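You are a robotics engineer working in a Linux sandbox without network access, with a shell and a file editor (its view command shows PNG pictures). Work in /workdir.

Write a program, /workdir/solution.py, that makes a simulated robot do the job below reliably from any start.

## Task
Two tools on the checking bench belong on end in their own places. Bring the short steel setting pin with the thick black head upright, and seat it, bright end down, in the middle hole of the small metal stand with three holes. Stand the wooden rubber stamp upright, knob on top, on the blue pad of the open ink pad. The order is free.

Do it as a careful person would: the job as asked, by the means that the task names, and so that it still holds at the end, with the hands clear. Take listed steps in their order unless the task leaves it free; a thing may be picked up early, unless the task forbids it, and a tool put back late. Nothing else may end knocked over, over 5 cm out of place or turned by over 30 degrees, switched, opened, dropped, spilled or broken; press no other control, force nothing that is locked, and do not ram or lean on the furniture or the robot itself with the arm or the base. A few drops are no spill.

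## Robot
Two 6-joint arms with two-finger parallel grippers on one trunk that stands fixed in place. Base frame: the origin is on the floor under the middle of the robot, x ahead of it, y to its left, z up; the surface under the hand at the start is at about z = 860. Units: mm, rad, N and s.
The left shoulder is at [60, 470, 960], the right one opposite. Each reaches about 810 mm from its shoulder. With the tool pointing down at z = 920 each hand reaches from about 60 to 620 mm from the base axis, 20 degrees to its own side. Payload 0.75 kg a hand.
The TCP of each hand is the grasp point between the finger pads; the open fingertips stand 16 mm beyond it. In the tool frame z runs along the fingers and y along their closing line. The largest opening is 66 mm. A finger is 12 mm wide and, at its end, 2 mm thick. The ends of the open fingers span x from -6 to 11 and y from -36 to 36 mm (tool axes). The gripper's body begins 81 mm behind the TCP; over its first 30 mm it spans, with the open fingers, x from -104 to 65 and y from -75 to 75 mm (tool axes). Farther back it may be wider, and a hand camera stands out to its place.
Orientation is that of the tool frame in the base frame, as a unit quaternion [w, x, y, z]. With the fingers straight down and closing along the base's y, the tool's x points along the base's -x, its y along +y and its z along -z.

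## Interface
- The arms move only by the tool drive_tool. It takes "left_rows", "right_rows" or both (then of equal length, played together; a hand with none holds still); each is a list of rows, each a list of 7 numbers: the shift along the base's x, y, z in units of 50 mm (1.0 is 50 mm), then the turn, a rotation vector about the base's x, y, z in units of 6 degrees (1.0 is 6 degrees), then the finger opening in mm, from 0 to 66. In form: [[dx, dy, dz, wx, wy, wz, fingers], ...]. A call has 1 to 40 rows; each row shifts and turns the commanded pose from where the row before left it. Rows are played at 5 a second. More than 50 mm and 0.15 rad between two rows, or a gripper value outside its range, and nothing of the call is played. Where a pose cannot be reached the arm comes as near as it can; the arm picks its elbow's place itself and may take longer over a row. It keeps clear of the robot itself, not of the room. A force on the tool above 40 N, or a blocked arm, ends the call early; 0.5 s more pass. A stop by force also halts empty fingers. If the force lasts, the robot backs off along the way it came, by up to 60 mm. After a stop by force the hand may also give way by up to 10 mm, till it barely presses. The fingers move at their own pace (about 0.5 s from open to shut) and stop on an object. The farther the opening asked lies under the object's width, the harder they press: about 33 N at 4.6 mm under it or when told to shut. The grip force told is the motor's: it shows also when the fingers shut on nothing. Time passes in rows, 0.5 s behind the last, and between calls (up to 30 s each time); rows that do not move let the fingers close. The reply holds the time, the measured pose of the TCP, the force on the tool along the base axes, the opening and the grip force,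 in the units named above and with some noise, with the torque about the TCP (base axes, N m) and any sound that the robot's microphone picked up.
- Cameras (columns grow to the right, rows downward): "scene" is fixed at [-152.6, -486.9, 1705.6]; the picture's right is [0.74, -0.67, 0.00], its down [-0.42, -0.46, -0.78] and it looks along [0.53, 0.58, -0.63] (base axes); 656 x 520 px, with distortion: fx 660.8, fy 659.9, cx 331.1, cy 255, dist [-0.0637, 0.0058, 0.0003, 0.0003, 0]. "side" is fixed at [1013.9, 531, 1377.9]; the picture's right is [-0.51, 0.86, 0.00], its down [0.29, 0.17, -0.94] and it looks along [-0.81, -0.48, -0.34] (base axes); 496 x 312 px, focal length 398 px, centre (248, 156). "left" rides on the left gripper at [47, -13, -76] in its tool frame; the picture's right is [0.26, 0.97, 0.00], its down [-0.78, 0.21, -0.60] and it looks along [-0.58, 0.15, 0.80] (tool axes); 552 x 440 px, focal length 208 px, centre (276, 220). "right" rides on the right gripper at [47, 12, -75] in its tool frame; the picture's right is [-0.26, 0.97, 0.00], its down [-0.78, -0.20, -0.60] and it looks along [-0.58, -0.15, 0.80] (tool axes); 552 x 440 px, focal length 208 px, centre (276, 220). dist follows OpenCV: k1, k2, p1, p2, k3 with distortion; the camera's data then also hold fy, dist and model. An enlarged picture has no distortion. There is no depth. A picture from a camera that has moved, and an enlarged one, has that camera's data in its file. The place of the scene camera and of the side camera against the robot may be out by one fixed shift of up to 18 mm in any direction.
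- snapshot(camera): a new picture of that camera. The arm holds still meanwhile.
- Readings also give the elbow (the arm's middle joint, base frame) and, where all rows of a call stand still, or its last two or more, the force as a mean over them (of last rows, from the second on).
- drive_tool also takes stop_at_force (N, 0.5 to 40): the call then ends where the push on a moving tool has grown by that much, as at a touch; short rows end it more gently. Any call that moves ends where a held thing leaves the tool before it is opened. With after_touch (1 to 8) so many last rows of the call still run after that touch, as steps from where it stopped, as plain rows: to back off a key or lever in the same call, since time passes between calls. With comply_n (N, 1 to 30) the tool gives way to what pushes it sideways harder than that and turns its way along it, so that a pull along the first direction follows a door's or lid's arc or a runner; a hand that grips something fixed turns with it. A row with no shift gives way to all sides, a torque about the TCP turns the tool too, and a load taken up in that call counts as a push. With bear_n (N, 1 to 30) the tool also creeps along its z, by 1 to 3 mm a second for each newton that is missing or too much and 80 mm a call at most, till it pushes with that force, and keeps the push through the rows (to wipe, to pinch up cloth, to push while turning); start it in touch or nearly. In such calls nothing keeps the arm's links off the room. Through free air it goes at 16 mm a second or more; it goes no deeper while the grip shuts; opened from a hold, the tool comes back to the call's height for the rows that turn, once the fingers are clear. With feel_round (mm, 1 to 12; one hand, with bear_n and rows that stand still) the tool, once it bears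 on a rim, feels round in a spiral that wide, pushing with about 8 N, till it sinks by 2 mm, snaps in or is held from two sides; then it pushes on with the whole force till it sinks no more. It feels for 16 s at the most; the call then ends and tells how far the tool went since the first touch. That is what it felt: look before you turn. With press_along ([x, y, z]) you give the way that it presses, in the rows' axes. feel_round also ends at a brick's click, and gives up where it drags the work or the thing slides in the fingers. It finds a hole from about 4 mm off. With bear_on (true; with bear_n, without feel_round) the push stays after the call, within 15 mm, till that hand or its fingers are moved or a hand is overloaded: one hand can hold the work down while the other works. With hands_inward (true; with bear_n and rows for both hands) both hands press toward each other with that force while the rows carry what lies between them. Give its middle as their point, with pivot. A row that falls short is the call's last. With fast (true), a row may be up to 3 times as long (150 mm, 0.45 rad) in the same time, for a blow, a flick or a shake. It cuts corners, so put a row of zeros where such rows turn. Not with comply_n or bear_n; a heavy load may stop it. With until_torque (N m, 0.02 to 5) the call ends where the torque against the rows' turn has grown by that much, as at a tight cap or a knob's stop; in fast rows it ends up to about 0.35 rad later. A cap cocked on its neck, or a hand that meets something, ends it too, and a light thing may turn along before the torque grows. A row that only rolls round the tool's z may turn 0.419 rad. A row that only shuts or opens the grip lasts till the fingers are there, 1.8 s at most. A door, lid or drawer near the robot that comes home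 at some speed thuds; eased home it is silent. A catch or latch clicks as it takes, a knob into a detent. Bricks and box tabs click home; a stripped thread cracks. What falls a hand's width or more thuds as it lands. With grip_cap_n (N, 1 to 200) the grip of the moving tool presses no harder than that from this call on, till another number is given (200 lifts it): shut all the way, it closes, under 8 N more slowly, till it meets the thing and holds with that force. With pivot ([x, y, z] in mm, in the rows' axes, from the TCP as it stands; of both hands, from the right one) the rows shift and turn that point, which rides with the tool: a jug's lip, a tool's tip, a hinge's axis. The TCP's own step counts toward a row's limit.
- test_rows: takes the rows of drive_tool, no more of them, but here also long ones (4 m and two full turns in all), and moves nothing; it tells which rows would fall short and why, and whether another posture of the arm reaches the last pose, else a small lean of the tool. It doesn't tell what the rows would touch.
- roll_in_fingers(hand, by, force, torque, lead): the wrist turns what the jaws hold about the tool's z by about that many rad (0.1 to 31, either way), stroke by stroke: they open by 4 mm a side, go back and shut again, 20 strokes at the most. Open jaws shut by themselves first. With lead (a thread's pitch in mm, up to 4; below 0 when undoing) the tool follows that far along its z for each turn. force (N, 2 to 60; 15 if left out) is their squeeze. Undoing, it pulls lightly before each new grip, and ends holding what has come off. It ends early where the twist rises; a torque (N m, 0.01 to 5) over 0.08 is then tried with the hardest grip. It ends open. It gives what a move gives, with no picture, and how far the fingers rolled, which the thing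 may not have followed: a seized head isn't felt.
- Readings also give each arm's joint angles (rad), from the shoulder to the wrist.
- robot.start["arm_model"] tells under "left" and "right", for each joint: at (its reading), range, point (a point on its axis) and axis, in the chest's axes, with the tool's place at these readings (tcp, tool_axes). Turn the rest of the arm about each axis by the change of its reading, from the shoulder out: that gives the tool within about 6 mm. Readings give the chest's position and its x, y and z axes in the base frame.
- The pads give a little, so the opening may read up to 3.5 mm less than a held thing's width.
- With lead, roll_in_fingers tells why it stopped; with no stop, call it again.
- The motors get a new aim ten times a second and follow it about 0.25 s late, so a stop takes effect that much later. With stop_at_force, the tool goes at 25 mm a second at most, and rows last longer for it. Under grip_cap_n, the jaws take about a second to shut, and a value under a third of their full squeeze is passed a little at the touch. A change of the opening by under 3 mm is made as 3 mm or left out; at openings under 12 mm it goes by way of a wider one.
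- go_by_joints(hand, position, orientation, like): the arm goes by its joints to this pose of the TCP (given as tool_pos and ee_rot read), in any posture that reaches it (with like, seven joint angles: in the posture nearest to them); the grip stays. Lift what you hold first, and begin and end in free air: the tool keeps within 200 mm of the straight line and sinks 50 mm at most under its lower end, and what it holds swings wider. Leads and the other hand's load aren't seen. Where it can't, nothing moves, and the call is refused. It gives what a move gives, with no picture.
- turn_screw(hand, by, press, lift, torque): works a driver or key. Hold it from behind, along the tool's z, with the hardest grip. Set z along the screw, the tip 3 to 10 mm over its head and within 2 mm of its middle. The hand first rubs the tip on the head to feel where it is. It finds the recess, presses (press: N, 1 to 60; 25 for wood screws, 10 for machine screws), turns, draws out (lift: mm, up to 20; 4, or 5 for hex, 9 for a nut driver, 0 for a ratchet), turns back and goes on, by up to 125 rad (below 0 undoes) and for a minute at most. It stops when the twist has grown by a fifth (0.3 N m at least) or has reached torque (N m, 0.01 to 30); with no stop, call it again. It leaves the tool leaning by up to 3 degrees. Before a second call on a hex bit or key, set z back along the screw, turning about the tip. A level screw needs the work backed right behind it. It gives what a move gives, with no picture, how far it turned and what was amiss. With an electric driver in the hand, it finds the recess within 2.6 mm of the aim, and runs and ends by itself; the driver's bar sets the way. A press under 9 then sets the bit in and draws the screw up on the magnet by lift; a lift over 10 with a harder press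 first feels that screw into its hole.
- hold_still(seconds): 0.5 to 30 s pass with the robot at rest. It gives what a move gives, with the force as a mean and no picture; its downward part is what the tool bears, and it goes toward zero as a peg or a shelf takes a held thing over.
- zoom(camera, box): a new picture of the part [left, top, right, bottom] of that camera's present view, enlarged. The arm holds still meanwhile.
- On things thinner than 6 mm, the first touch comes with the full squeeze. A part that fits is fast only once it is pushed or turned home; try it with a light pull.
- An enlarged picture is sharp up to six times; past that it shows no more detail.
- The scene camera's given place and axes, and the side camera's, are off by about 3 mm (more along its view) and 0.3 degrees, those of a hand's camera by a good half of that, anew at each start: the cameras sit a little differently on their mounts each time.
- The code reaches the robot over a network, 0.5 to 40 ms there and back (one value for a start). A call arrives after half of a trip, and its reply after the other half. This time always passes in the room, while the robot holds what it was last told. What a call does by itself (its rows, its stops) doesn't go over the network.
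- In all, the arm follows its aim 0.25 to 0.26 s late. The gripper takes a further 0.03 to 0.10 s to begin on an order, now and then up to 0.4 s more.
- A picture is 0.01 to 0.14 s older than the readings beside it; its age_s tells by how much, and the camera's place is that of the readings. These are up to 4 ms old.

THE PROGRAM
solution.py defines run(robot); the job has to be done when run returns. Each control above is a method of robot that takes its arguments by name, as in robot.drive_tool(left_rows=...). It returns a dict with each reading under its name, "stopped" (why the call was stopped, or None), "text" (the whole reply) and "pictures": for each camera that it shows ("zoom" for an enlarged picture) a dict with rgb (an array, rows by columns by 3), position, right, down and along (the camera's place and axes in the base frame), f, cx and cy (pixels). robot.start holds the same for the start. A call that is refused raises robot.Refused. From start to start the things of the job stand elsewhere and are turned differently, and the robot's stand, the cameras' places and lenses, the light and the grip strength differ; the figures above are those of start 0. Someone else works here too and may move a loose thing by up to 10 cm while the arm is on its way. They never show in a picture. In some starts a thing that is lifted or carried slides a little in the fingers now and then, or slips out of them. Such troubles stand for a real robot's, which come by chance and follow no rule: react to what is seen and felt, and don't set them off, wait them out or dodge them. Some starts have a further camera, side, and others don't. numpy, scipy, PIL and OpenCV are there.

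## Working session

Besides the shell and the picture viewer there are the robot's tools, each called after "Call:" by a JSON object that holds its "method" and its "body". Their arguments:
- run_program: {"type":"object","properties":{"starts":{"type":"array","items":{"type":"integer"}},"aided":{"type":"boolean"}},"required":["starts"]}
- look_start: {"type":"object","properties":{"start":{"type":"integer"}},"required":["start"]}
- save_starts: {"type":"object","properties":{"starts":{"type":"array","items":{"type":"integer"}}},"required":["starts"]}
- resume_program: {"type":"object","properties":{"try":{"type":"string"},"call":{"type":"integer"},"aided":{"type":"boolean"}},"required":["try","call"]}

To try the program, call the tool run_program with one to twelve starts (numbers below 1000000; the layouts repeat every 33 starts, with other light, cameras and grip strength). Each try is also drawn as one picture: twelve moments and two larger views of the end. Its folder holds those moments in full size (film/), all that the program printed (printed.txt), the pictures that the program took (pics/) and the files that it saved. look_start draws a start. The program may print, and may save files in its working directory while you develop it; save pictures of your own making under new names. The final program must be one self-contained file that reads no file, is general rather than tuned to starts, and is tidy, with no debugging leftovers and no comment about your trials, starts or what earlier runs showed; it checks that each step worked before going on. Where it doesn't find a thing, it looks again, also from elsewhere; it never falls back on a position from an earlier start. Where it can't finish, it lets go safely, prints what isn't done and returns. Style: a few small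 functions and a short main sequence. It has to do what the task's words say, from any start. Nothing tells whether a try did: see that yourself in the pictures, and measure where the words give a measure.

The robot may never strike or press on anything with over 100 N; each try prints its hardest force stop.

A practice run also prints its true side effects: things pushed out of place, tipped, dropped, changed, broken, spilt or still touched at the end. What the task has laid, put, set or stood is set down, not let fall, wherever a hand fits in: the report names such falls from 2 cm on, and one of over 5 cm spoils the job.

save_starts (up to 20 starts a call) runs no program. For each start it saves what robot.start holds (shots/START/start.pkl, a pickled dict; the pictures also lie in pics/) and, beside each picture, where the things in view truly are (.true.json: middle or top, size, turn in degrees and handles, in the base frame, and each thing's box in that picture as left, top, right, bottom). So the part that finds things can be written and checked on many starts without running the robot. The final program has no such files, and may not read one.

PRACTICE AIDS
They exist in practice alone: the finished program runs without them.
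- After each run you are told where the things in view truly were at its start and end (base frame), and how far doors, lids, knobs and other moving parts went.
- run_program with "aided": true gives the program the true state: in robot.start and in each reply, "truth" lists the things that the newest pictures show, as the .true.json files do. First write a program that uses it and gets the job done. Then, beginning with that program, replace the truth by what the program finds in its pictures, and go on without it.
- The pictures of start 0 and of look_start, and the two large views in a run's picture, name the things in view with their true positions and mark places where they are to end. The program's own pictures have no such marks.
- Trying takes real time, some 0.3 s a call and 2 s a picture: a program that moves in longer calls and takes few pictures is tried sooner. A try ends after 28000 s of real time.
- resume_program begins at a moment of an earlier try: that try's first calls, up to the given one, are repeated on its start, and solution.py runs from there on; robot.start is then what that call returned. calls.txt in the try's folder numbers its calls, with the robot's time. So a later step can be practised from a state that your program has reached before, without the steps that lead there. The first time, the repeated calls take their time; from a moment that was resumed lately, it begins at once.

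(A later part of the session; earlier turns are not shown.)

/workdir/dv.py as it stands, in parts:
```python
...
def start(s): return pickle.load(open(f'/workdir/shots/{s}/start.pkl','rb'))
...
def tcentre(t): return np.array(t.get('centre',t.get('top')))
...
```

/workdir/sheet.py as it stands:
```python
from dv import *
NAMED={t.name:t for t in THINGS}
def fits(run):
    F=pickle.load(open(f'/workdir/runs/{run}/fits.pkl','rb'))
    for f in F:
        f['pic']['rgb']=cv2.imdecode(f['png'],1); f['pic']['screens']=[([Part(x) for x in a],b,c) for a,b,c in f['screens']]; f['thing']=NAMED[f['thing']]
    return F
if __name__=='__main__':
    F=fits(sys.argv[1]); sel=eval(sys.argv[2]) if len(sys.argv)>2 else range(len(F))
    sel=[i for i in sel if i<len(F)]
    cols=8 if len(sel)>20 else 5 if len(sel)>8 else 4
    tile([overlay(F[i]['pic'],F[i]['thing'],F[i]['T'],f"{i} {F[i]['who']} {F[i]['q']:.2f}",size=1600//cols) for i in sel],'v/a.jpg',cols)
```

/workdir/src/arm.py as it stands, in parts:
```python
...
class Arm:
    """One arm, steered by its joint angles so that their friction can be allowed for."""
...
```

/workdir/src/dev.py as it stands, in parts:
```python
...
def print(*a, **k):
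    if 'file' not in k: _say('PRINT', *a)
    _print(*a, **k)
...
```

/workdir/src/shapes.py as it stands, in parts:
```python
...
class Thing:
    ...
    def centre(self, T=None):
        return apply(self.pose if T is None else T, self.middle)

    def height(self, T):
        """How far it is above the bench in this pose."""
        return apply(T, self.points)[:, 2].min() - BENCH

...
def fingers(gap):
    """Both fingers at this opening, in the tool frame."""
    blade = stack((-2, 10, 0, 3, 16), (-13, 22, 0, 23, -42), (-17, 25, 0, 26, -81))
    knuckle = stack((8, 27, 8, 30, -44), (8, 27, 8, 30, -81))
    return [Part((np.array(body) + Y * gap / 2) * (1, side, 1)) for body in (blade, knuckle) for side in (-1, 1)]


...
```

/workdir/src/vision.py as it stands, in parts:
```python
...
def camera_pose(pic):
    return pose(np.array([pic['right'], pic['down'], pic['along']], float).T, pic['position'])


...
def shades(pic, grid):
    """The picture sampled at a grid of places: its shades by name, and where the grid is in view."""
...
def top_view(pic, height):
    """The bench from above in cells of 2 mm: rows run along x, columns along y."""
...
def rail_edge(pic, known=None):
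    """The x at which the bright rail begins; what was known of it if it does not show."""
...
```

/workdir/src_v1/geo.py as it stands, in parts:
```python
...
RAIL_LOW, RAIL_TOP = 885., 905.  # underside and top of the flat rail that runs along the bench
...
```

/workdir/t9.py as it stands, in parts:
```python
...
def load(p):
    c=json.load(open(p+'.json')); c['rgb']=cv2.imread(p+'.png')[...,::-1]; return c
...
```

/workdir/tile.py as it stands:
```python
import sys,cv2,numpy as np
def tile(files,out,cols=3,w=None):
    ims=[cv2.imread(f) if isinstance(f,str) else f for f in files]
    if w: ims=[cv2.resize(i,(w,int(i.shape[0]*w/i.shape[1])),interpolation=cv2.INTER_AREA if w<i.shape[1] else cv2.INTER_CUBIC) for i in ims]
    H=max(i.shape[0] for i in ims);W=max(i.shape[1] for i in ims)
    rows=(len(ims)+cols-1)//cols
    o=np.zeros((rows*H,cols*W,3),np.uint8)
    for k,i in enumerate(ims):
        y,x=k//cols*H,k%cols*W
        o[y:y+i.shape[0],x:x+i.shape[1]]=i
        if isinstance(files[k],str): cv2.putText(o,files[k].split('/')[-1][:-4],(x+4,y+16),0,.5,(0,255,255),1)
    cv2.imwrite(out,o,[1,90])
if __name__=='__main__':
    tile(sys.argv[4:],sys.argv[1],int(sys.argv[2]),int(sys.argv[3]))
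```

Call:
{"method": "run_program", "body": {"starts": [2,3], "aided": true}}

```text
start 2: the program ran to its end; ended at 168 s after 126 calls; force stops 0; side effects: none; picture: runs/017_start2/film.png
truly, at the start (base frame, mm): setting pin middle [484.0, -69.0, 871.0], turned -89.0 degrees; middle pin stand hole top [430.0, -220.0, 872.0], turned -90.0 degrees; rubber stamp middle [492.0, 70.0, 897.0], turned -90.0 degrees; ink pad top [434.0, 301.0, 874.0], turned -18.0 degrees; ink pad middle [445.0, 335.0, 868.0], turned -18.0 degrees; left battery catch middle [650.0, -558.0, 1077.0], turned to 0.0 degrees (shut 0.0, open 50.0); battery pack middle [650.0, -590.0, 1096.0], turned -90.0 degrees; right battery catch middle [650.0, -622.0, 1077.0], turned to 0.0 degrees (shut 0.0, open 50.0); pin stand middle [430.0, -220.0, 879.0], turned -90.0 degrees; scanner tool head middle [649.0, -592.0, 965.0], turned -90.0 degrees; left bench drawer middle [398.0, 397.0, 741.0], slid to 0.0 (shut 0.0, open 360.0)
truly, at the end (base frame, mm): setting pin middle [426.0, -222.0, 912.0], turned 109.0 degrees; middle pin stand hole top [425.0, -222.0, 872.0], turned -90.0 degrees; rubber stamp middle [433.0, 300.0, 913.0], turned -19.0 degrees; ink pad top [434.0, 300.0, 874.0], turned -18.0 degrees; ink pad middle [445.0, 335.0, 868.0], turned -18.0 degrees; left battery catch middle [650.0, -558.0, 1077.0], turned to 0.0 degrees (shut 0.0, open 50.0); battery pack middle [650.0, -590.0, 1096.0], turned -90.0 degrees; right battery catch middle [650.0, -622.0, 1077.0], turned to 0.0 degrees (shut 0.0, open 50.0); pin stand middle [425.0, -222.0, 879.0], turned -90.0 degrees; scanner tool head middle [649.0, -592.0, 965.0], turned -90.0 degrees
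truly, parts that move: left battery catch turns from 0 (shut) to 50 (open) degrees: 0 at the start, 0 to 0 on the way, 0 at the end; right battery catch turns from 0 (shut) to 50 (open) degrees: 0 at the start, 0 to 0 on the way, 0 at the end; left bench drawer slides from 0 (shut) to 360 (open) mm: 0 at the start, 0 to 0 on the way, 0 at the end; scanner switch slides from 0 (shut) to 16 (open) mm: 0 at the start, 0 to 0 on the way, 0 at the end
no hand can take the rubber stamp as it lies
no hand can take the rubber stamp as it lies

start 3: the program ran to its end; ended at 141 s after 109 calls; force stops 0; side effects: none; picture: runs/017_start3/film.png
truly, at the start (base frame, mm): setting pin middle [534.0, -69.0, 871.0], turned -89.0 degrees; middle pin stand hole top [480.0, -220.0, 872.0], turned -90.0 degrees; rubber stamp middle [542.0, 70.0, 897.0], turned -90.0 degrees; ink pad top [376.0, 195.0, 874.0], turned -2.0 degrees; ink pad middle [377.0, 231.0, 868.0], turned -2.0 degrees; left battery catch middle [700.0, -558.0, 1077.0], turned to 0.0 degrees (shut 0.0, open 50.0); pin stand middle [480.0, -220.0, 879.0], turned -90.0 degrees; battery pack middle [700.0, -590.0, 1096.0], turned -90.0 degrees; right battery catch middle [700.0, -622.0, 1077.0], turned to 0.0 degrees (shut 0.0, open 50.0); left bench drawer middle [448.0, 397.0, 741.0], slid to 0.0 (shut 0.0, open 360.0)
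truly, at the end (base frame, mm): setting pin middle [483.0, -220.0, 912.0], turned 74.0 degrees; middle pin stand hole top [482.0, -220.0, 872.0], turned -90.0 degrees; rubber stamp middle [368.0, 189.0, 913.0], turned 176.0 degrees; ink pad top [376.0, 195.0, 874.0], turned -2.0 degrees; ink pad middle [377.0, 231.0, 868.0], turned -2.0 degrees; left battery catch middle [700.0, -558.0, 1077.0], turned to 0.0 degrees (shut 0.0, open 50.0); pin stand middle [482.0, -220.0, 879.0], turned -90.0 degrees; battery pack middle [700.0, -590.0, 1096.0], turned -90.0 degrees; right battery catch middle [700.0, -622.0, 1077.0], turned to 0.0 degrees (shut 0.0, open 50.0)
truly, parts that move: left battery catch turns from 0 (shut) to 50 (open) degrees: 0 at the start, 0 to 0 on the way, 0 at the end; right battery catch turns from 0 (shut) to 50 (open) degrees: 0 at the start, 0 to 0 on the way, 0 at the end; left bench drawer slides from 0 (shut) to 360 (open) mm: 0 at the start, 0 to 0 on the way, 0 at the end; middle bench drawer slides from 0 (shut) to 360 (open) mm: 0 at the start, 0 to 0 on the way, 0 at the end; scanner switch slides from 0 (shut) to 16 (open) mm: 0 at the start, 0 to 0 on the way, 0 at the end
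```

```bash
cd /workdir && cat > lg.sh <<'E'
#!/bin/bash
# compact log
sed -E 's/ +/ /g; s/\[ /[/g; s/ \]/]/g; s/\.0([],])/\1/g; s/np\.(True|False)_/\1/; s/array//; s/ gap [0-9.]+ dev/ dev/; s/ rail / r/; s/(left|right) to //; s/ moved [^d]*deg//' runs/$1/log.txt | cut -c1-${2:-170}
E
chmod +x lg.sh; ./lg.sh 017_start2
```

```text
[2 0] fit#0 examine g pin q=0.62 c=[474.5 -72.5 865.6] tilt 91 true [484, -69, 871] tilt 90 yaw -89.0
[3 0] fit#1 examine stamp q=0.60 c=[483.4 66.4 895.5] tilt 43 true [492, 70, 897] tilt 43 yaw -90.0
[4 0] fit#2 examine stand q=0.63 c=[420.7 -226.3 876.4] tilt 1 true [430, -220, 879] tilt 0 yaw -90.0
[5 0] fit#3 examine k pad q=0.67 c=[425.4 296.6 865.2] tilt 1 true [434, 301, 874] tilt None yaw -18.0
[6 8.1] swing [436.8 -75.9 1006.9] z [34. -0. -94.] q [0.9 0.5 1. -0.3 1.4 0.9] err [0.3 -2.4 -12.8] r505.0 dev [-2. -1. 17. -6. 2. 3.]
[8 8.1] fit#4 examine g pin q=0.73 c=[481.6 -71.3 868.1] tilt 90 true [484, -69, 871] tilt 90 yaw -89.0
[8 8.1] CONFIRMED right setting pin False
[8 8.1] PLAN ('right', 55)
[9 10.1] grip right 52 -> 51.9
[10 17] swing [427. -73.6 918.6] z [57. 2. -82.] q [1. 0.5 1.5 -0.6 0.9 -1.8] err [-1.2 0.6 -10.1] r509.0 dev [-5. 42. -9. 26. 16. -13.]
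[11 17] fit#5 track g pin q=0.65 c=[484.3 -73. 867.7] tilt 88 true [484, -69, 871] tilt 90 yaw -89.0
[12 18.7] move [447.5 -74.2 894.7] err [-0.5 0.1 2.2] 0.7deg F [-9.7 -11.5 1.1] dev [-2. 4. -4. 30. 21. -28.]
[13 18.7] fit#6 track g pin q=0.68 c=[484.9 -72.6 866.5] tilt 87 true [484, -69, 871] tilt 90 yaw -89.0
[14 20.4] move [462.1 -73.3 873.1] err [-1.1 1.1 -0.2] 0.3deg F [-11.4 -12.8 4.4] dev [3. 4. 2. 18. 18. -13.]
[15 20.4] fit#7 track g pin q=0.66 c=[485.1 -72.7 868.9] tilt 87 true [484, -69, 871] tilt 90 yaw -89.0
[16 21.5] move [462.2 -73.5 875.5] err [0.3 1.8 -0.4] 0.2deg F [-2.6 -2.9 -6.4] dev [4. 42. -4. 16. 15. -13.]
[17 21.5] fit#8 track g pin q=0.63 c=[484.5 -72.8 868.7] tilt 87 true [484, -69, 871] tilt 90 yaw -89.0
[18 23] grip right 0 -> 21.1
[19 25] move [421.7 -71.7 881.8] err [3.2 -1.8 -2.8] 0.5deg F [11.9 15.7 -6.7] dev [-9. 49. -11. 33. 11. -34.]
[20 27.1] move [424.9 -73.5 924.] err [-3.2 -0.2 -0.9] 0.3deg F [0.8 1.2 -10.8] dev [-2. 43. 11. 19. 6. -13.]
[21 27.1] fit#9 track_load g pin q=0.73 c=[443.7 -72.5 917.6] tilt 90 true [443, -69, 919] tilt 90 yaw -89.0
[21 27.1] HELD True [-2.6 -0.8 5.2] axis [-85. -1. -53.] gap 21.1
[22 34.9] swing [341.8 -206.4 993.6] z [62. -17. -77.] q [1.1 -0. 2. -0.8 1.1 1.7] err [0.9 2.3 9.1] r509.0 dev [4. 33. 0. -0. 6. 0.]
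[24 34.9] fit#10 examine stand q=0.65 c=[427.1 -226.3 874.8] tilt 2 true [430, -220, 879] tilt 0 yaw -90.0
[25 34.9] fit#11 track_load g pin q=0.58 c=[342.8 -204.5 981.1] tilt 16 true [345, -200, 983] tilt 15 yaw 70.0
[25 34.9] HELD True [-2.6 -0.7 5.] axis [-84. -0. -54.] gap 21.1
[26 38] swing [422. -224. 980.3] z [84. -3. -55.] q [0.9 0. 2.1 -1.3 0.8 1.8] err [-2. 1.5 5.8] r489.0 dev [11. 1. 0. 6. 16. 10.]
[27 39.4] move [422.3 -222.8 970.3] err [1.1 -0.6 1.] 0.5deg F [-1.4 2.5 4.6] dev [5. -3. 4. -5. 6. 9.]
[28 39.4] fit#12 track_load g pin q=0.62 c=[430.2 -225. 949.] tilt 2 true [431, -218, 951] tilt 1 yaw 83.0
[28 39.4] HELD True [-1.5 -0.8 6.2] axis [-85. 0. -53.] gap 21.1
[28 39.4] fit#13 track stand q=0.65 c=[427.8 -228.1 877.] tilt 1 true [430, -220, 879] tilt 0 yaw -90.0
[28 39.4] HOVER 41 (([1.5, -1.2, 38.6]), True)
[31 43.1] move [423.5 -225.8 964.2] err [-0.5 -0.7 -0.8] 0.4deg F [2.8 2.8 -11.] dev [6. 39. 14. -5. 5. 14.]
[32 43.1] fit#14 track_load g pin q=0.63 c=[429.6 -228. 941.] tilt 2 true [430, -221, 943] tilt 0 yaw 82.0
[32 43.1] HELD True [-1.5 -0.8 6.3] axis [-84. 0. -54.] gap 21.1
[32 43.1] fit#15 track stand q=0.67 c=[428. -227.8 877.1] tilt 1 true [430, -220, 879] tilt 0 yaw -90.0
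[32 43.1] HOVER 31 (([-1.2, -0.7, 30.4]), True)
[33 44.6] move [423.2 -225.6 964.2] err [-0.1 -1.2 0.7] 0.4deg F [-2.8 -3.4 -6.5] dev [5. 22. 18. -13. 4. 16.]
[34 44.6] fit#16 track_load g pin q=0.61 c=[429.9 -228.4 942.3] tilt 2 true [431, -221, 944] tilt 1 yaw 82.0
[34 44.6] HELD True [-1.5 -0.8 6.3] axis [-84. 0. -54.] gap 21.1
[34 44.6] fit#17 track stand q=0.66 c=[427.9 -227.6 877.1] tilt 1 true [430, -220, 879] tilt 0 yaw -90.0
[34 44.6] HOVER 31 (([-1.9, -1.2, 31.8]), True)
[36 48.2] move [423.3 -226.4 964.2] err [-0.4 -1. -0.4] 0.2deg F [0.7 3. 3.9] dev [4. 1. 5. -7. 8. 16.]
[37 48.2] fit#18 track_load g pin q=0.63 c=[429.6 -227.6 940.9] tilt 2 true [430, -221, 943] tilt 0 yaw 91.0
[37 48.2] HELD True [-1.6 -0.9 6.5] axis [-84. -0. -54.] gap 21.1
[37 48.2] fit#19 track stand q=0.70 c=[428.6 -227.8 877.] tilt 1 true [430, -220, 879] tilt 0 yaw -90.0
[37 48.2] HOVER 31 (([-0.4, 0.2, 30.4]), True)
[38 51.8] move [423.2 -226.9 950.2] err [0.6 -1.2 8.8] 1.1deg F [0. -1.4 11.3] dev [1. -21. 3. -12. 7. 3.]
[39 51.8] fit#20 track_load g pin q=0.65 c=[431.4 -228.1 936.7] tilt 1 true [431, -221, 938] tilt 2 yaw 91.0
[39 51.8] HELD True [-1.6 -0.9 6.4] axis [-85. -0. -53.] gap 21.1
[39 51.8] fit#21 track stand q=0.70 c=[429.4 -228.1 877.3] tilt 1 true [430, -220, 879] tilt 0 yaw -90.0
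[39 51.8] HOVER 17 (([-0.6, -1.9, 25.9]), True)
[43 56.8] move [423.9 -227. 964.4] err [0.1 -0.4 1.2] 0.1deg F [-3. -0.5 2.3] dev [5. -4. 6. -5. 11. 7.]
[44 56.8] fit#22 track_load g pin q=0.62 c=[434.2 -228.2 941.8] tilt 3 true [431, -221, 945] tilt 1 yaw 91.0
[44 56.8] HELD True [-2.6 -1.7 10.2] axis [-86. -1. -51.] gap 21.1
[44 56.8] fit#23 track stand q=0.69 c=[427.4 -228.7 877.] tilt 1 true [429, -221, 879] tilt 0 yaw -90.0
[44 56.8] HOVER 31 (([-0. , -4.7, 31.4]), True)
[46 59.7] move [418.3 -227.4 965.1] err [-0.8 -0. 0.9] 0.2deg F [4.3 3.1 -8.8] dev [2. 27. 17. -19. 8. 20.]
[47 59.7] fit#24 track_load g pin q=0.64 c=[428.2 -227.7 942.6] tilt 2 true [425, -220, 946] tilt 3 yaw 93.0
[47 59.7] HELD True [-2.6 -1.6 10.3] axis [-86. -1. -50.] gap 21.1
[47 59.7] fit#25 track stand q=0.70 c=[427.6 -228.6 877.3] tilt 1 true [429, -221, 879] tilt 0 yaw -90.0
[47 59.7] HOVER 31 (([-0.1, 0.2, 31.9]), True)
[48 63] move [418. -227.6 951.3] err [0.5 2. 8.] 1.0deg F [-2.7 -0.1 11.4] dev [6. -19. 3. -12. 10. 6.]
[49 63] fit#26 track_load g pin q=0.63 c=[429.6 -225.6 935.9] tilt 1 true [426, -218, 939] tilt 3 yaw 93.0
[49 63] HELD True [-2.6 -1.7 10.3] axis [-87. -1. -50.] gap 21.1
[49 63] fit#27 track stand q=0.69 c=[428.5 -229.1 877.3] tilt 1 true [429, -221, 879] tilt 0 yaw -90.0
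[49 63] HOVER 17 (([3.1, -0.8, 25.2]), True)
[51 65.7] move [418.7 -227.9 965.3] err [-0.6 -1.3 0.] 0.5deg F [3.3 3.5 -10.] dev [5. 30. 12. 5. 6. 5.]
[52 65.7] fit#28 track_load g pin q=0.65 c=[429.3 -229.2 941.9] tilt 1 true [426, -222, 945] tilt 3 yaw 94.0
[52 65.7] HELD True [-2.7 -1.6 10.4] axis [-86. -1. -50.] gap 21.1
[52 65.7] fit#29 track stand q=0.71 c=[427.1 -229.3 877.5] tilt 1 true [428, -221, 879] tilt 0 yaw -90.0
[52 65.7] HOVER 31 (([-0.7, -1.6, 30.9]), True)
[53 67.3] move [417.5 -228.7 965.5] err [0.3 1. 1.] 0.6deg F [8.3 12.8 -5.7] dev [7. 31. 5. -10. 13. 12.]
[54 67.3] fit#30 track_load g pin q=0.65 c=[428.9 -227.4 943.2] tilt 1 true [425, -220, 946] tilt 3 yaw 96.0
[54 67.3] HELD True [-2.7 -1.6 10.4] axis [-86. -1. -51.] gap 21.1
[54 67.3] fit#31 track stand q=0.70 c=[427. -229.4 877.3] tilt 1 true [428, -221, 879] tilt 0 yaw -90.0
[54 67.3] HOVER 31 (([1. , -1.7, 32.5]), True)
[55 68.7] move [417.5 -229.2 965.3] err [0.3 -0.4 -0.5] 0.1deg F [6.7 10.1 -8.3] dev [7. 32. 4. -9. 14. 10.]
[56 68.7] fit#32 track_load g pin q=0.63 c=[428.6 -229. 941.3] tilt 2 true [425, -222, 944] tilt 2 yaw 97.0
[56 68.7] HELD True [-2.7 -1.6 10.5] axis [-87. -1. -50.] gap 21.1
[56 68.7] fit#33 track stand q=0.70 c=[426.8 -229.8 876.9] tilt 1 true [428, -221, 879] tilt 0 yaw -90.0
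[56 68.7] HOVER 31 (([-0.1, -0.8, 30.9]), True)
[57 72.5] move [417.2 -229.6 950.9] err [0.6 -0.4 1.7] 0.4deg F [2.1 0. 5.9] dev [5. -6. -0. 13. 4. -8.]
[58 72.5] fit#34 track_load g pin q=0.59 c=[428.7 -229.3 929.] tilt 2 true [425, -222, 932] tilt 3 yaw 97.0
[58 72.5] HELD True [-2.6 -1.6 10.5] axis [-87. -1. -49.] gap 21.1
[58 72.5] fit#35 track stand q=0.69 c=[427.9 -229.6 877.5] tilt 1 true [428, -221, 879] tilt 0 yaw -90.0
[58 72.5] HOVER 17 (([-0.2, 0.2, 18.]), True)
[60 86.7] move [417.9 -231.8 937.4] err [-0.5 -0.6 -3.1] 0.5deg F [3.4 7.1 1.5] dev [4. 1. 6. -19. 15. 16.]
[61 86.7] fit#36 track_load g pin q=0.54 c=[428.5 -229.5 911.5] tilt 2 true [423, -223, 913] tilt 3 yaw 109.0
[61 86.7] HELD True [-2.8 -1.6 10.3] axis [-85. -2. -52.] gap 21.1
[61 86.7] fit#37 track stand q=0.64 c=[427.2 -230.7 878.7] tilt 1 true [425, -222, 879] tilt 0 yaw -90.0
[61 86.7] HOVER 3 (([1.3, -2.2, -0.7]), True)
[62 88.3] move [417.4 -232.4 930.8] err [-0.4 -0.8 3.5] 0.8deg F [-1.1 0. 12.] dev [0. -16. 7. -44. 15. 39.]
[63 89.3] move [417.4 -232.4 930.8] err [-0.4 -0.6 3.4] 0.7deg F [-5.1 -7.5 11.4] dev [4. -24. 11. -30. 24. 27.]
[64 90.2] move [417.4 -232.4 930.7] err [0.1 -0.3 3.5] 0.5deg F [-10.5 -6.7 16.1] dev [6. -33. 12. -16. 28. 13.]
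[65 90.9] EASE
[65 90.9] TOUCH True
[66 92.8] grip right 66 -> 65.9
[67 96.2] move [374.1 -252.1 971.2] err [-1.6 -2.4 -0.4] 0.3deg F [9.9 10.1 -4.3] dev [-1. 21. 9. -37. 13. 36.]
[68 100.2] swing [347.7 -252. 1017.3] z [62. 17. -77.] q [0.8 -0.3 2.2 -0.6 0.7 0.9] err [-4.1 1.4 0.6] r489.0 dev [1. 13. 22. -18. -8. 19.]
[69 100.2] fit#38 track stand q=0.68 c=[422.3 -225.9 876.6] tilt 1 true [425, -222, 879] tilt 0 yaw -90.0
[69 100.2] fit#39 track g pin q=0.50 c=[424.7 -225.6 909.5] tilt 1 true [426, -222, 912] tilt 0 yaw 109.0
[69 100.2] CONFIRMED right setting pin True
[70 104.5] swing [300. -470. 1150.] z [0. 0. -100.] q [0. -0.3 1.6 0. 1.9 0.] err [-2.6 2.8 8.3] r489.0 dev [-3. 13. 7. -1. -2. -6.]
[71 110.1] swing [445.1 64.9 1032.6] z [34. -0. -94.] q [-0.9 0.6 0.8 0.3 1.5 -0.9] err [-3.1 0.2 -12.2] r489.0 dev [-5. -11. 33. 4. -5. -8.]
[73 110.1] fit#40 examine stamp q=0.56 c=[490.1 61. 895.] tilt 44 true [492, 70, 897] tilt 43 yaw -90.0
[73 110.1] CONFIRMED left rubber stamp False
[73 110.1] PLAN None
[73 110.1] PLAN None
[73 110.1] PRINT no hand can take the rubber stamp as it lies
[74 112.7] swing [451.6 61. 1030.] z [34. 0. -94.] q [-0.9 0.6 0.8 0.3 1.5 -0.9] err [-0.3 -2.8 -4.2] r489.0 dev [-11. -7. 31. 13. -9. -16.]
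[76 112.7] fit#41 examine stamp q=0.59 c=[490.4 60.9 894.9] tilt 45 true [492, 70, 897] tilt 43 yaw -90.0
[76 112.7] CONFIRMED left rubber stamp False
[76 112.7] PLAN None
[76 112.7] PLAN None
[76 112.7] PRINT no hand can take the rubber stamp as it lies
[77 115.3] swing [451.9 60.9 1029.9] z [34. -0. -94.] q [-0.9 0.6 0.8 0.3 1.5 -0.9] err [2.8 -2. -2.3] r489.0 dev [-8. 29. 18. 10. -13. -5.]
[79 115.3] fit#42 examine stamp q=0.58 c=[490.7 60.8 895.2] tilt 45 true [492, 70, 897] tilt 43 yaw -90.0
[79 115.3] CONFIRMED left rubber stamp False
[79 115.3] PLAN ('left', 62)
[80 117.8] grip left 62 -> 62.0
[81 119.2] swing [487.1 64.7 968.7] z [30. -4. -95.] q [-0.8 0.7 0.8 0.2 1.4 -0.9] err [3. -0.1 1.7] r517.0 dev [-8. 2. 1. 14. -3. -4.]
[82 119.2] fit#43 track stamp q=0.59 c=[492.1 62.7 895.5] tilt 45 true [492, 70, 897] tilt 43 yaw -90.0
[86 123.9] move [497.7 65.8 940.3] err [1.3 -0.6 0.5] 0.3deg F [15.3 -16.2 2.7] dev [-2. 30. 10. 6. -6. -8.]
[87 123.9] fit#44 track stamp q=0.61 c=[491.7 64.5 897.1] tilt 45 true [492, 70, 897] tilt 43 yaw -90.0
[92 129.3] EASE
[92 129.3] move [504.6 66.2 918.] err [0.7 -1.1 6.2] 0.7deg F [9.4 -9.2 -4.5] dev [-5. 47. 1. 6. 2. -6.]
[93 129.3] fit#45 track stamp q=0.59 c=[491.8 65.4 897.3] tilt 45 true [492, 70, 897] tilt 43 yaw -90.0
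[94 130.4] move [504.6 67.2 918.3] err [-0.9 -0.5 1.4] 0.4deg F [21.6 -22.9 1.2] dev [-6. 43. 10. 4. -3. -8.]
[95 130.4] fit#46 track stamp q=0.58 c=[491.6 65.7 897.5] tilt 45 true [492, 70, 897] tilt 43 yaw -90.0
[96 132] grip left 0 -> 29.6
[97 134.3] move [472.9 67.1 965.1] err [0.3 1.2 2.5] 0.4deg F [18.9 -21. 0.9] dev [-2. 41. 13. 6. -11. -5.]
[98 134.3] fit#47 track_load stamp q=0.56 c=[461.2 65.8 945.4] tilt 44 true [461, 70, 945] tilt 42 yaw -92.0
[98 134.3] HELD True [-0.8 -1.2 7.] axis [-88. -3. -48.] gap 29.6
[99 137.8] swing [458.4 180.2 981.7] z [32. 56. -77.] q [-0.9 0.6 1.1 0.7 1.7 -1.9] err [-1.1 -1.2 3.8] r517.0 dev [-4. 50. -7. 2. 1. 2.]
[101 137.8] fit#48 examine k pad q=0.53 c=[430.7 294.7 855.] tilt 2 true [434, 301, 874] tilt None yaw -18.0
[102 137.8] fit#49 track_load stamp q=0.49 c=[456.5 176.5 960.5] tilt 23 true [456, 178, 965] tilt 18 yaw -32.0
[102 137.8] HELD True [-1.4 -1.2 7.3] axis [-89. -2. -46.] gap 29.6
[103 140.9] swing [426. 290.1 970.1] z [27. 84. -47.] q [-0.8 0.5 1.5 0.9 1.8 -2.3] err [-5.4 0.7 3.2] r511.0 dev [-11. 37. 5. -5. 5. 3.]
[107 144.8] move [425.1 291.2 963.1] err [1.1 -0.5 1.5] 0.2deg F [2.8 -1.5 -8.5] dev [2. 48. 6. 9. 5. 1.]
[108 144.8] fit#50 track_load stamp q=0.50 c=[429.8 296.5 940.4] tilt 1 true [431, 294, 947] tilt 4 yaw -18.0
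[108 144.8] HELD True [-1. -1.2 6.9] axis [-88. -2. -47.] gap 29.6
[108 144.8] fit#51 track k pad q=0.42 c=[432. 301. 855.8] tilt 2 true [434, 301, 874] tilt None yaw -18.0
[108 144.8] HOVER 38 (([-1.6, 6.1, 38.5]), True)
[110 148] move [426.8 297.6 940.1] err [-0.5 0.1 -2.2] 0.5deg F [1.2 -2.5 6.1] dev [-7. 0. -0. -2. 12. 2.]
[111 148] fit#52 track_load stamp q=0.50 c=[430.2 302.9 913.1] tilt 1 true [432, 301, 920] tilt 2 yaw -19.0
[111 148] HELD True [-1. -1.3 6.9] axis [-88. -3. -48.] gap 29.6
[111 148] fit#53 track k pad q=0.32 c=[431.2 300.5 856.8] tilt 2 true [434, 301, 874] tilt None yaw -18.0
[111 148] HOVER 14 (([0.8, -0.1, 11.4]), False)
[112 149.9] move [426.3 297.7 934.4] err [0.6 0. -1.2] 0.1deg F [1. -2.4 4.] dev [-6. 4. -3. 1. 15. 2.]
[113 150.9] move [426.3 297.7 929.7] err [0.9 -0.1 1.] 0.2deg F [0.7 -2.4 7.2] dev [-5. 1. -7. 5. 20. 3.]
[114 151.8] move [426.3 297.7 927.2] err [1.3 0.2 3.2] 0.4deg F [-0.9 -2.9 11.8] dev [-4. -2. -11. 12. 25. 8.]
[115 152.7] move [426.3 297.7 926.9] err [1.9 1.8 2.8] 0.9deg F [5.9 -6.2 13.7] dev [-3. -5. -7. 28. 27. 8.]
[116 153.6] move [426.3 297.7 926.2] err [1.9 1.7 3.4] 0.9deg F [2.6 -1.1 17.2] dev [-1. -10. 1. 44. 28. 7.]
[117 154.4] EASE
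[117 154.4] TOUCH True
[118 155.4] move [427. 297.3 929.7] err [0.8 1.5 0.5] 0.2deg F [0.1 1.4 -4.6] dev [-3. 33. 10. 19. 14. -3.]
[119 155.4] fit#54 track_load stamp q=0.31 c=[431.5 302.9 905.7] tilt 5 true [434, 301, 913] tilt 0 yaw -19.0
[119 155.4] HELD False [-1. -1.3 6.9] axis [-88. -3. -48.] gap 29.6
[119 155.4] fit#55 track k pad q=0.44 c=[430.9 300. 858.4] tilt 2 true [434, 300, 874] tilt None yaw -18.0
[119 155.4] HOVER 3 (([-1. , -3.2, 1.4]), False)
[120 157.6] grip left 66 -> 65.5
[121 160.1] move [411.2 252.6 966.5] err [2.2 0.5 -1.7] 0.3deg F [-10. 14.3 -0.1] dev [2. 8. 3. 8. 9. -1.]
[122 161.8] swing [409.6 220.4 997.1] z [17. 62. -77.] q [-0.9 0.5 1.2 0.6 1.8 -2.2] err [-2.5 -4.5 -4.] r511.0 dev [-13. 45. 10. 10. 8. -7.]
[123 161.8] fit#56 track k pad q=0.59 c=[431.3 294.7 854.1] tilt 2 true [434, 300, 874] tilt None yaw -18.0
[123 161.8] fit#57 track stamp q=0.38 c=[430.8 296.9 902.9] tilt 3 true [433, 300, 913] tilt 0 yaw -19.0
[123 161.8] CONFIRMED left rubber stamp True
[124 167.3] swing [300. 470. 1150.] z [0. 0. -100.] q [0. -0.3 1.6 0. 1.9 0.] err [-1.3 0.5 8.] r511.0 dev [-4. 19. -4. 2. -8. -7.]
[125 167.3] fit#58 track stand q=0.56 c=[415.7 -228.1 875.6] tilt 1 true [425, -222, 879] tilt 0 yaw -90.0
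[125 167.3] fit#59 track g pin q=0.66 c=[414.7 -225.7 901.6] tilt 1 true [426, -222, 912] tilt 0 yaw 109.0
[125 167.3] CONFIRMED scene setting pin True
[126 167.3] fit#60 track k pad q=0.61 c=[425.4 297.7 864.] tilt 1 true [434, 300, 874] tilt None yaw -18.0
[126 167.3] fit#61 track stamp q=0.43 c=[423.6 303.9 906.1] tilt 1 true [433, 300, 913] tilt 0 yaw -19.0
[126 167.3] CONFIRMED scene rubber stamp True
```

```bash
cd /workdir && export OMP_NUM_THREADS=1 && ./lg.sh 017_start3 | grep -E "HOVER|PLAN|PRINT|CONF|k pad|TOUCH|EASE|swing" | cut -c1-140; python3 sheet.py 017_start2 "[48,51,53,54,55,56,57,61]"
```

```text
[5 0] fit#3 examine k pad q=0.64 c=[369.2 207. 875.3] tilt 1 true [376, 195, 874] tilt None yaw -2.0
[6 8.4] swing [460.7 -53.1 998.4] z [50. -0. -87.] q [0.9 0.6 1. -0.4 1.3 1.] err [-2.1 -1.9 -13.5] r549.0 dev [1. -3. 20. -4. 6. -0.]
[8 8.4] CONFIRMED right setting pin False
[8 8.4] PLAN ('right', 55)
[10 17.2] swing [481.8 -69.5 921.3] z [62. 3. -79.] q [0.9 0.6 1.3 -0.7 0.9 -2.] err [0.2 1.6 -5.3] r549.0 dev [1. 37. -15. 28. 26. -17.]
[19 25.2] EASE
[27 39.4] swing [386.8 -204.9 994.] z [64. -0. -77.] q [0.9 -0. 2. -0.7 0.9 1.3] err [1.4 3. 10.5] r549.0 dev [7. 31. -1. -8. 7. 5.]
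[31 42.4] swing [478.8 -213.4 988.4] z [84. -4. -53.] q [0.8 0.2 1.9 -1.3 0.7 1.7] err [-2.7 -2.9 1.9] r549.0 dev [4. -2. 18. 4. 5. -1.]
[33 43.5] HOVER 41 (([2. , -7.1, 45.5]), True)
[38 47.9] HOVER 31 (([-1.4, -1.5, 32.3]), True)
[41 50.5] HOVER 31 (([-0.9, -0.6, 31.]), True)
[43 53.2] HOVER 17 (([1.5, -4.5, 26.]), True)
[48 58.4] EASE
[49 58.4] HOVER 31 (([1.9, -2.8, 34.9]), True)
[51 60] HOVER 31 (([-1.2, -2. , 31.8]), True)
[53 61.5] HOVER 31 (([-0.5, -0.8, 30.8]), True)
[55 64.4] HOVER 17 (([-1.9, -1.4, 18.2]), True)
[57 67] HOVER 3 (([-0.9, 0.3, 2.2]), True)
[61 71] EASE
[61 71] TOUCH True
[64 77.1] swing [397. -215. 1019.4] z [64. 0. -77.] q [0.9 -0.1 1.9 -0.7 0.9 1.2] err [-2. -0. -0.6] r549.0 dev [7. 23. 23. -21. -8. 17.]
[65 77.1] CONFIRMED right setting pin True
[66 82.2] swing [300. -470. 1150.] z [0. 0. -100.] q [0. -0.3 1.6 0. 1.9 0.] err [-1.3 2.9 6.8] r549.0 dev [9. 14. 13. -8. -11. 7.]
[67 87.4] swing [494.9 96.4 1033.7] z [33. -9. -94.] q [-0.8 0.6 0.8 0.2 1.4 -0.5] err [-1.8 0.2 -13.6] r549.0 dev [-2. -5. 25. 2. -1. 2.]
[69 87.4] CONFIRMED left rubber stamp False
[69 87.4] PLAN ('left', 80)
[71 91.7] swing [518.8 69.7 959.9] z [56. -1. -83.] q [-0.9 0.7 1. 0.5 1.1 -1.] err [0.8 -1.3 -4.6] r557.0 dev [-1. -5. 10. 1. -0. -3.]
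[84 111.2] swing [450.3 294. 981.3] z [-0. -64. -77.] q [-0.1 0.2 1.8 -0.8 1.2 1.7] err [-0.7 -0. 8.6] r557.0 dev [1. 30. -1. 3. 5. -6.]
[86 111.2] fit#37 examine k pad q=0.63 c=[382.9 191.9 878.1] tilt 4 true [376, 195, 874] tilt None yaw -2.0
[88 115.1] swing [381.7 200.7 989.8] z [0. -100. -10.] q [-0.2 0.3 2.2 -1.7 1.4 2.4] err [-0.1 1.2 4.1] r557.0 dev [4. -2. -3. 13. 1. -10.]
[90 116.2] fit#40 track k pad q=0.00 c=[368.6 195.7 869.7] tilt 4 true [376, 195, 874] tilt None yaw -2.0
[90 116.2] HOVER 38 (([0.6, -1.4, 39.4]), False)
[92 118.5] fit#42 track k pad q=0.00 c=[384.6 189.2 878.6] tilt 4 true [376, 195, 874] tilt None yaw -2.0
[92 118.5] HOVER 14 (([0.2, 0.3, 14.1]), False)
[100 126.4] EASE
[100 126.4] TOUCH True
[102 127.6] fit#44 track k pad q=0.15 c=[383.4 192.1 872.1] tilt 5 true [376, 195, 874] tilt None yaw -2.0
[102 127.6] HOVER -3 (([0.8, 0. , -3.7]), False)
[105 134.8] swing [382.9 274.2 1016.8] z [-0. -64. -77.] q [-0.2 -0. 1.9 -0.7 1.2 1.6] err [-1. 3.3 -0.9] r557.0 dev [13. 23. 18. -16. 10. 1
[106 134.8] fit#45 track k pad q=0.53 c=[381.9 190.1 878.2] tilt 4 true [376, 195, 874] tilt None yaw -2.0
[106 134.8] CONFIRMED left rubber stamp True
[107 140.5] swing [300. 470. 1150.] z [0. 0. -100.] q [0. -0.3 1.6 0. 1.9 0.] err [0.3 -1. 6.4] r557.0 dev [-3. 18. 4. -5. -0. 10.]
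[108 140.5] CONFIRMED scene setting pin True
[109 140.5] fit#49 track k pad q=0.54 c=[375.9 198.2 889.6] tilt 1 true [376, 195, 874] tilt None yaw -2.0
[109 140.5] CONFIRMED scene rubber stamp True
```

View /workdir/v/a.jpg

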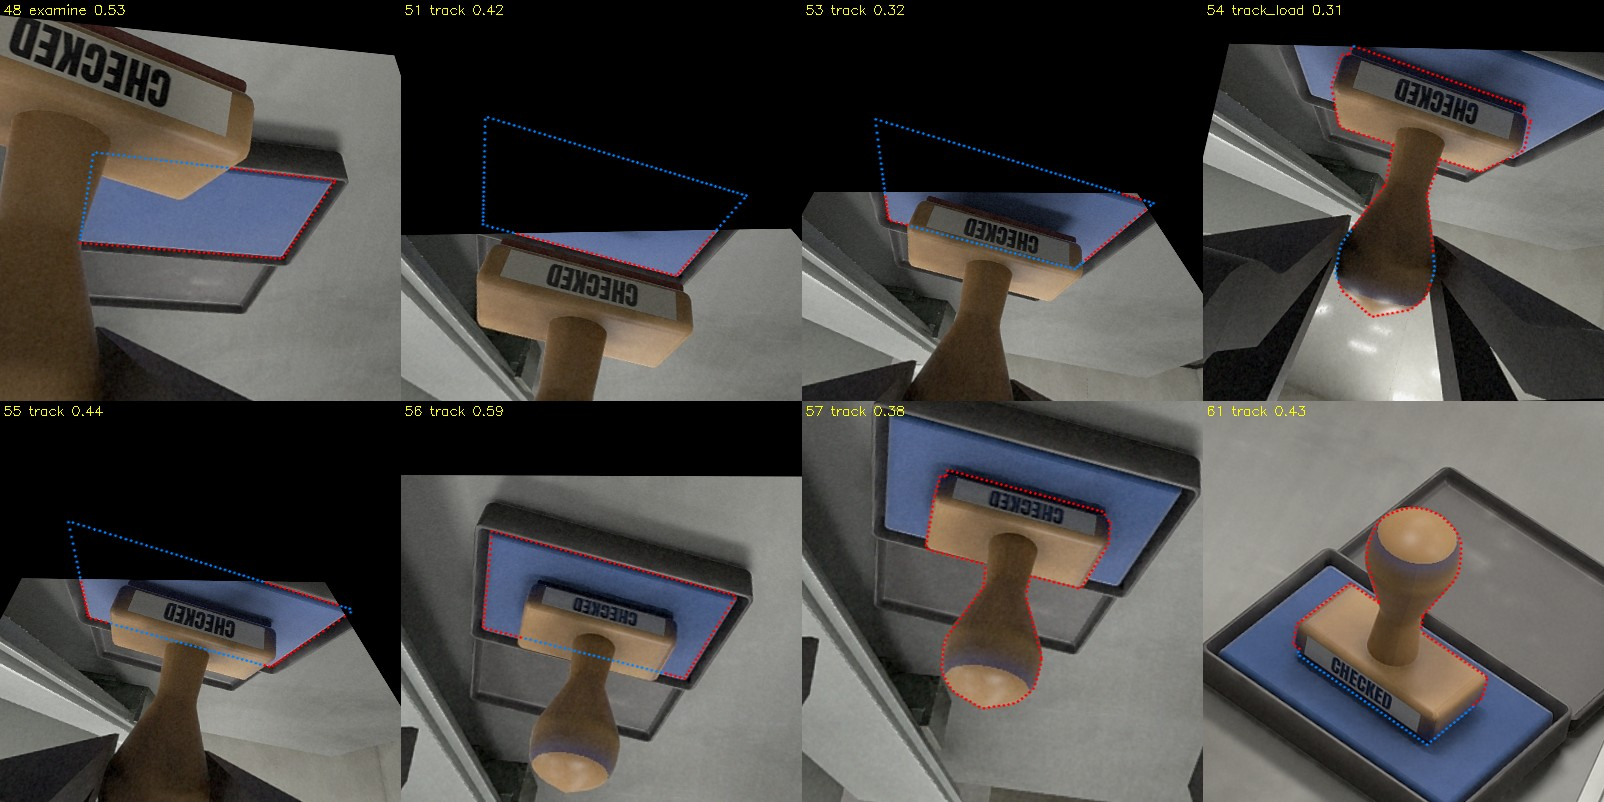

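```bash
cd /workdir && export OMP_NUM_THREADS=1 && cat > t13.py <<'E'
import os; os.environ['PARTS']='geo shapes vision arm cell'
from dv import *
import glob
def loadpic(f):
    j=json.load(open(f[:-4]+'.json')); j=dict(j); j['rgb']=cv2.imread(f)[...,::-1].copy(); return j
def mount(side):
    st=start(0); rb=type('R',(),{'start':st}); return Arm(rb,side).mount
M={s:mount(s) for s in ('left','right')}
ims=[]
for run in sys.argv[1:]:
  for f in sorted(glob.glob(f'runs/{run}/pics/*_left.png')+glob.glob(f'runs/{run}/pics/*_right.png')):
    pic=loadpic(f); side=f.split('_')[-1][:-4]
    pic['screens']=[(fingers(50),camera_pose(pic)@inv(M[side]),True)]
    grid,shade,inside=top_view(pic,895)
    print(f,rail_edge(pic),rail_edge(pic,510),rail_edge(pic,555))
    im=np.clip(shade['grey']*inside,0,255).astype(np.uint8)
    im=cv2.cvtColor(im,cv2.COLOR_GRAY2BGR)[::-1,::-1].copy()
    for x in (513,563): cv2.line(im,(0,224-(x-210)//2),(25,224-(x-210)//2),(0,0,255))
    ims.append(im)
tile(ims,'v/a.jpg',3)
E
python3 t13.py 017_start2 017_start3
```

```text
runs/017_start2/pics/000_left.png None 510 555
runs/017_start2/pics/000_right.png None 510 555
runs/017_start2/pics/008_right.png 399.0 509.0 525.0
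runs/017_start2/pics/027_right.png 489.0 489.0 521.0
runs/017_start2/pics/087_left.png 629.0 510 555
runs/017_start2/pics/090_left.png 521.0 521.0 521.0
runs/017_start2/pics/093_left.png 521.0 521.0 521.0
runs/017_start2/pics/118_left.png 511.0 511.0 525.0
runs/017_start3/pics/000_left.png 415.0 510 555
runs/017_start3/pics/000_right.png None 510 555
runs/017_start3/pics/008_right.png None 510 555
runs/017_start3/pics/033_right.png None 510 555
runs/017_start3/pics/081_left.png 557.0 510 557.0
runs/017_start3/pics/101_left.png 607.0 510 555
```

View /workdir/v/a.jpg

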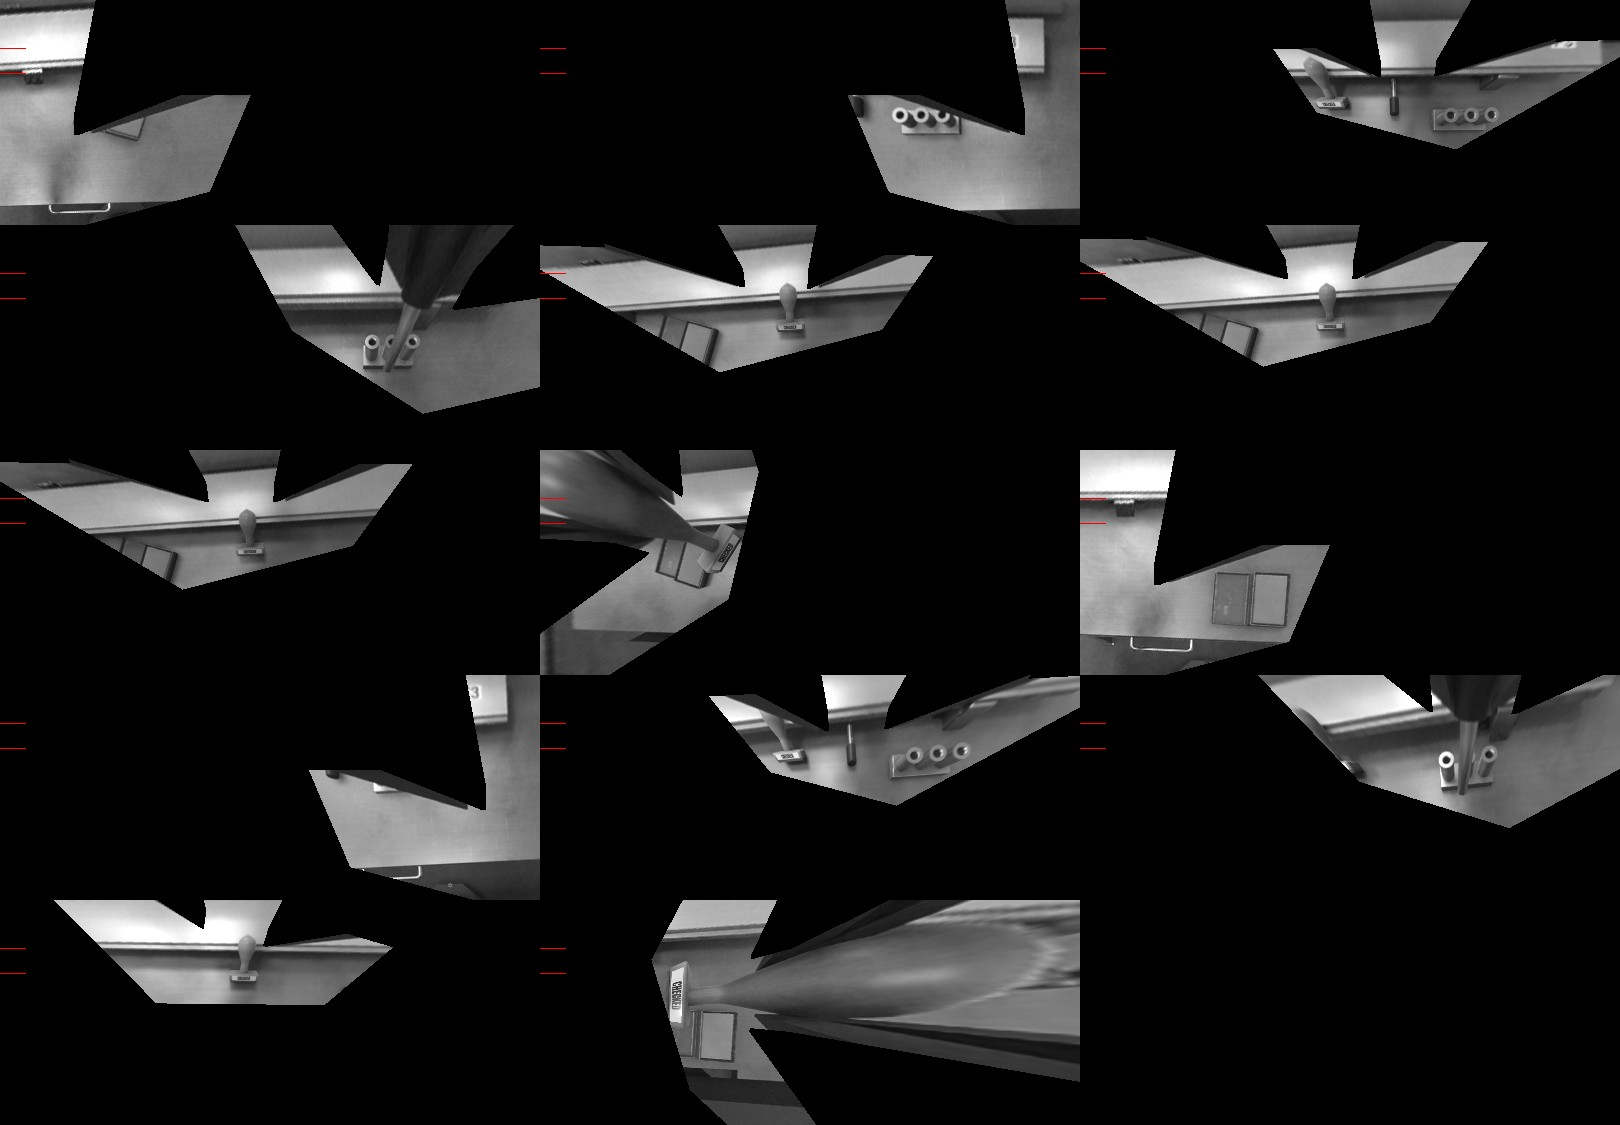

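```bash
cd /workdir && export OMP_NUM_THREADS=1 && cat > t14.py <<'E'
from sheet import *
ims=[]
for run,rail in [a.split(':') for a in sys.argv[1:]]:
  rail=float(rail)
  for i,f in enumerate(fits(run)):
    if f['who']!='examine' or f['q']<.4: continue
    pic,th,T=f['pic'],f['thing'],f['T']; pic['screens']=pic['screens'][:1] if len(pic['screens'][0][0])==4 else []
    c=th.centre(T); tr=f['truth'].get(th.name); dx=c[0]-tcentre(tr)[0]
    x,y=np.meshgrid(rail+dx+np.arange(-40,40,.5),c[1]+np.arange(-80,80,.5),indexing='ij')
    grid=np.dstack([x,y,np.full_like(x,RAIL_LOW+th.height(T))])
    sh,ins=shades(pic,grid)
    if ins.mean()<.2: continue
    im=cv2.cvtColor(np.clip(sh['grey']*ins,0,255).astype(np.uint8),cv2.COLOR_GRAY2BGR)[::-1,::-1].copy()
    cv2.line(im,(150,80),(170,80),(0,0,255)); cv2.putText(im,f'{run[-3:]} {i}',(3,150),0,.45,(0,255,255),1)
    ims.append(im)
tile(ims,'v/a.jpg',4)
E
python3 t14.py 017_start2:513 017_start3:563
```

```text
(no output)
```

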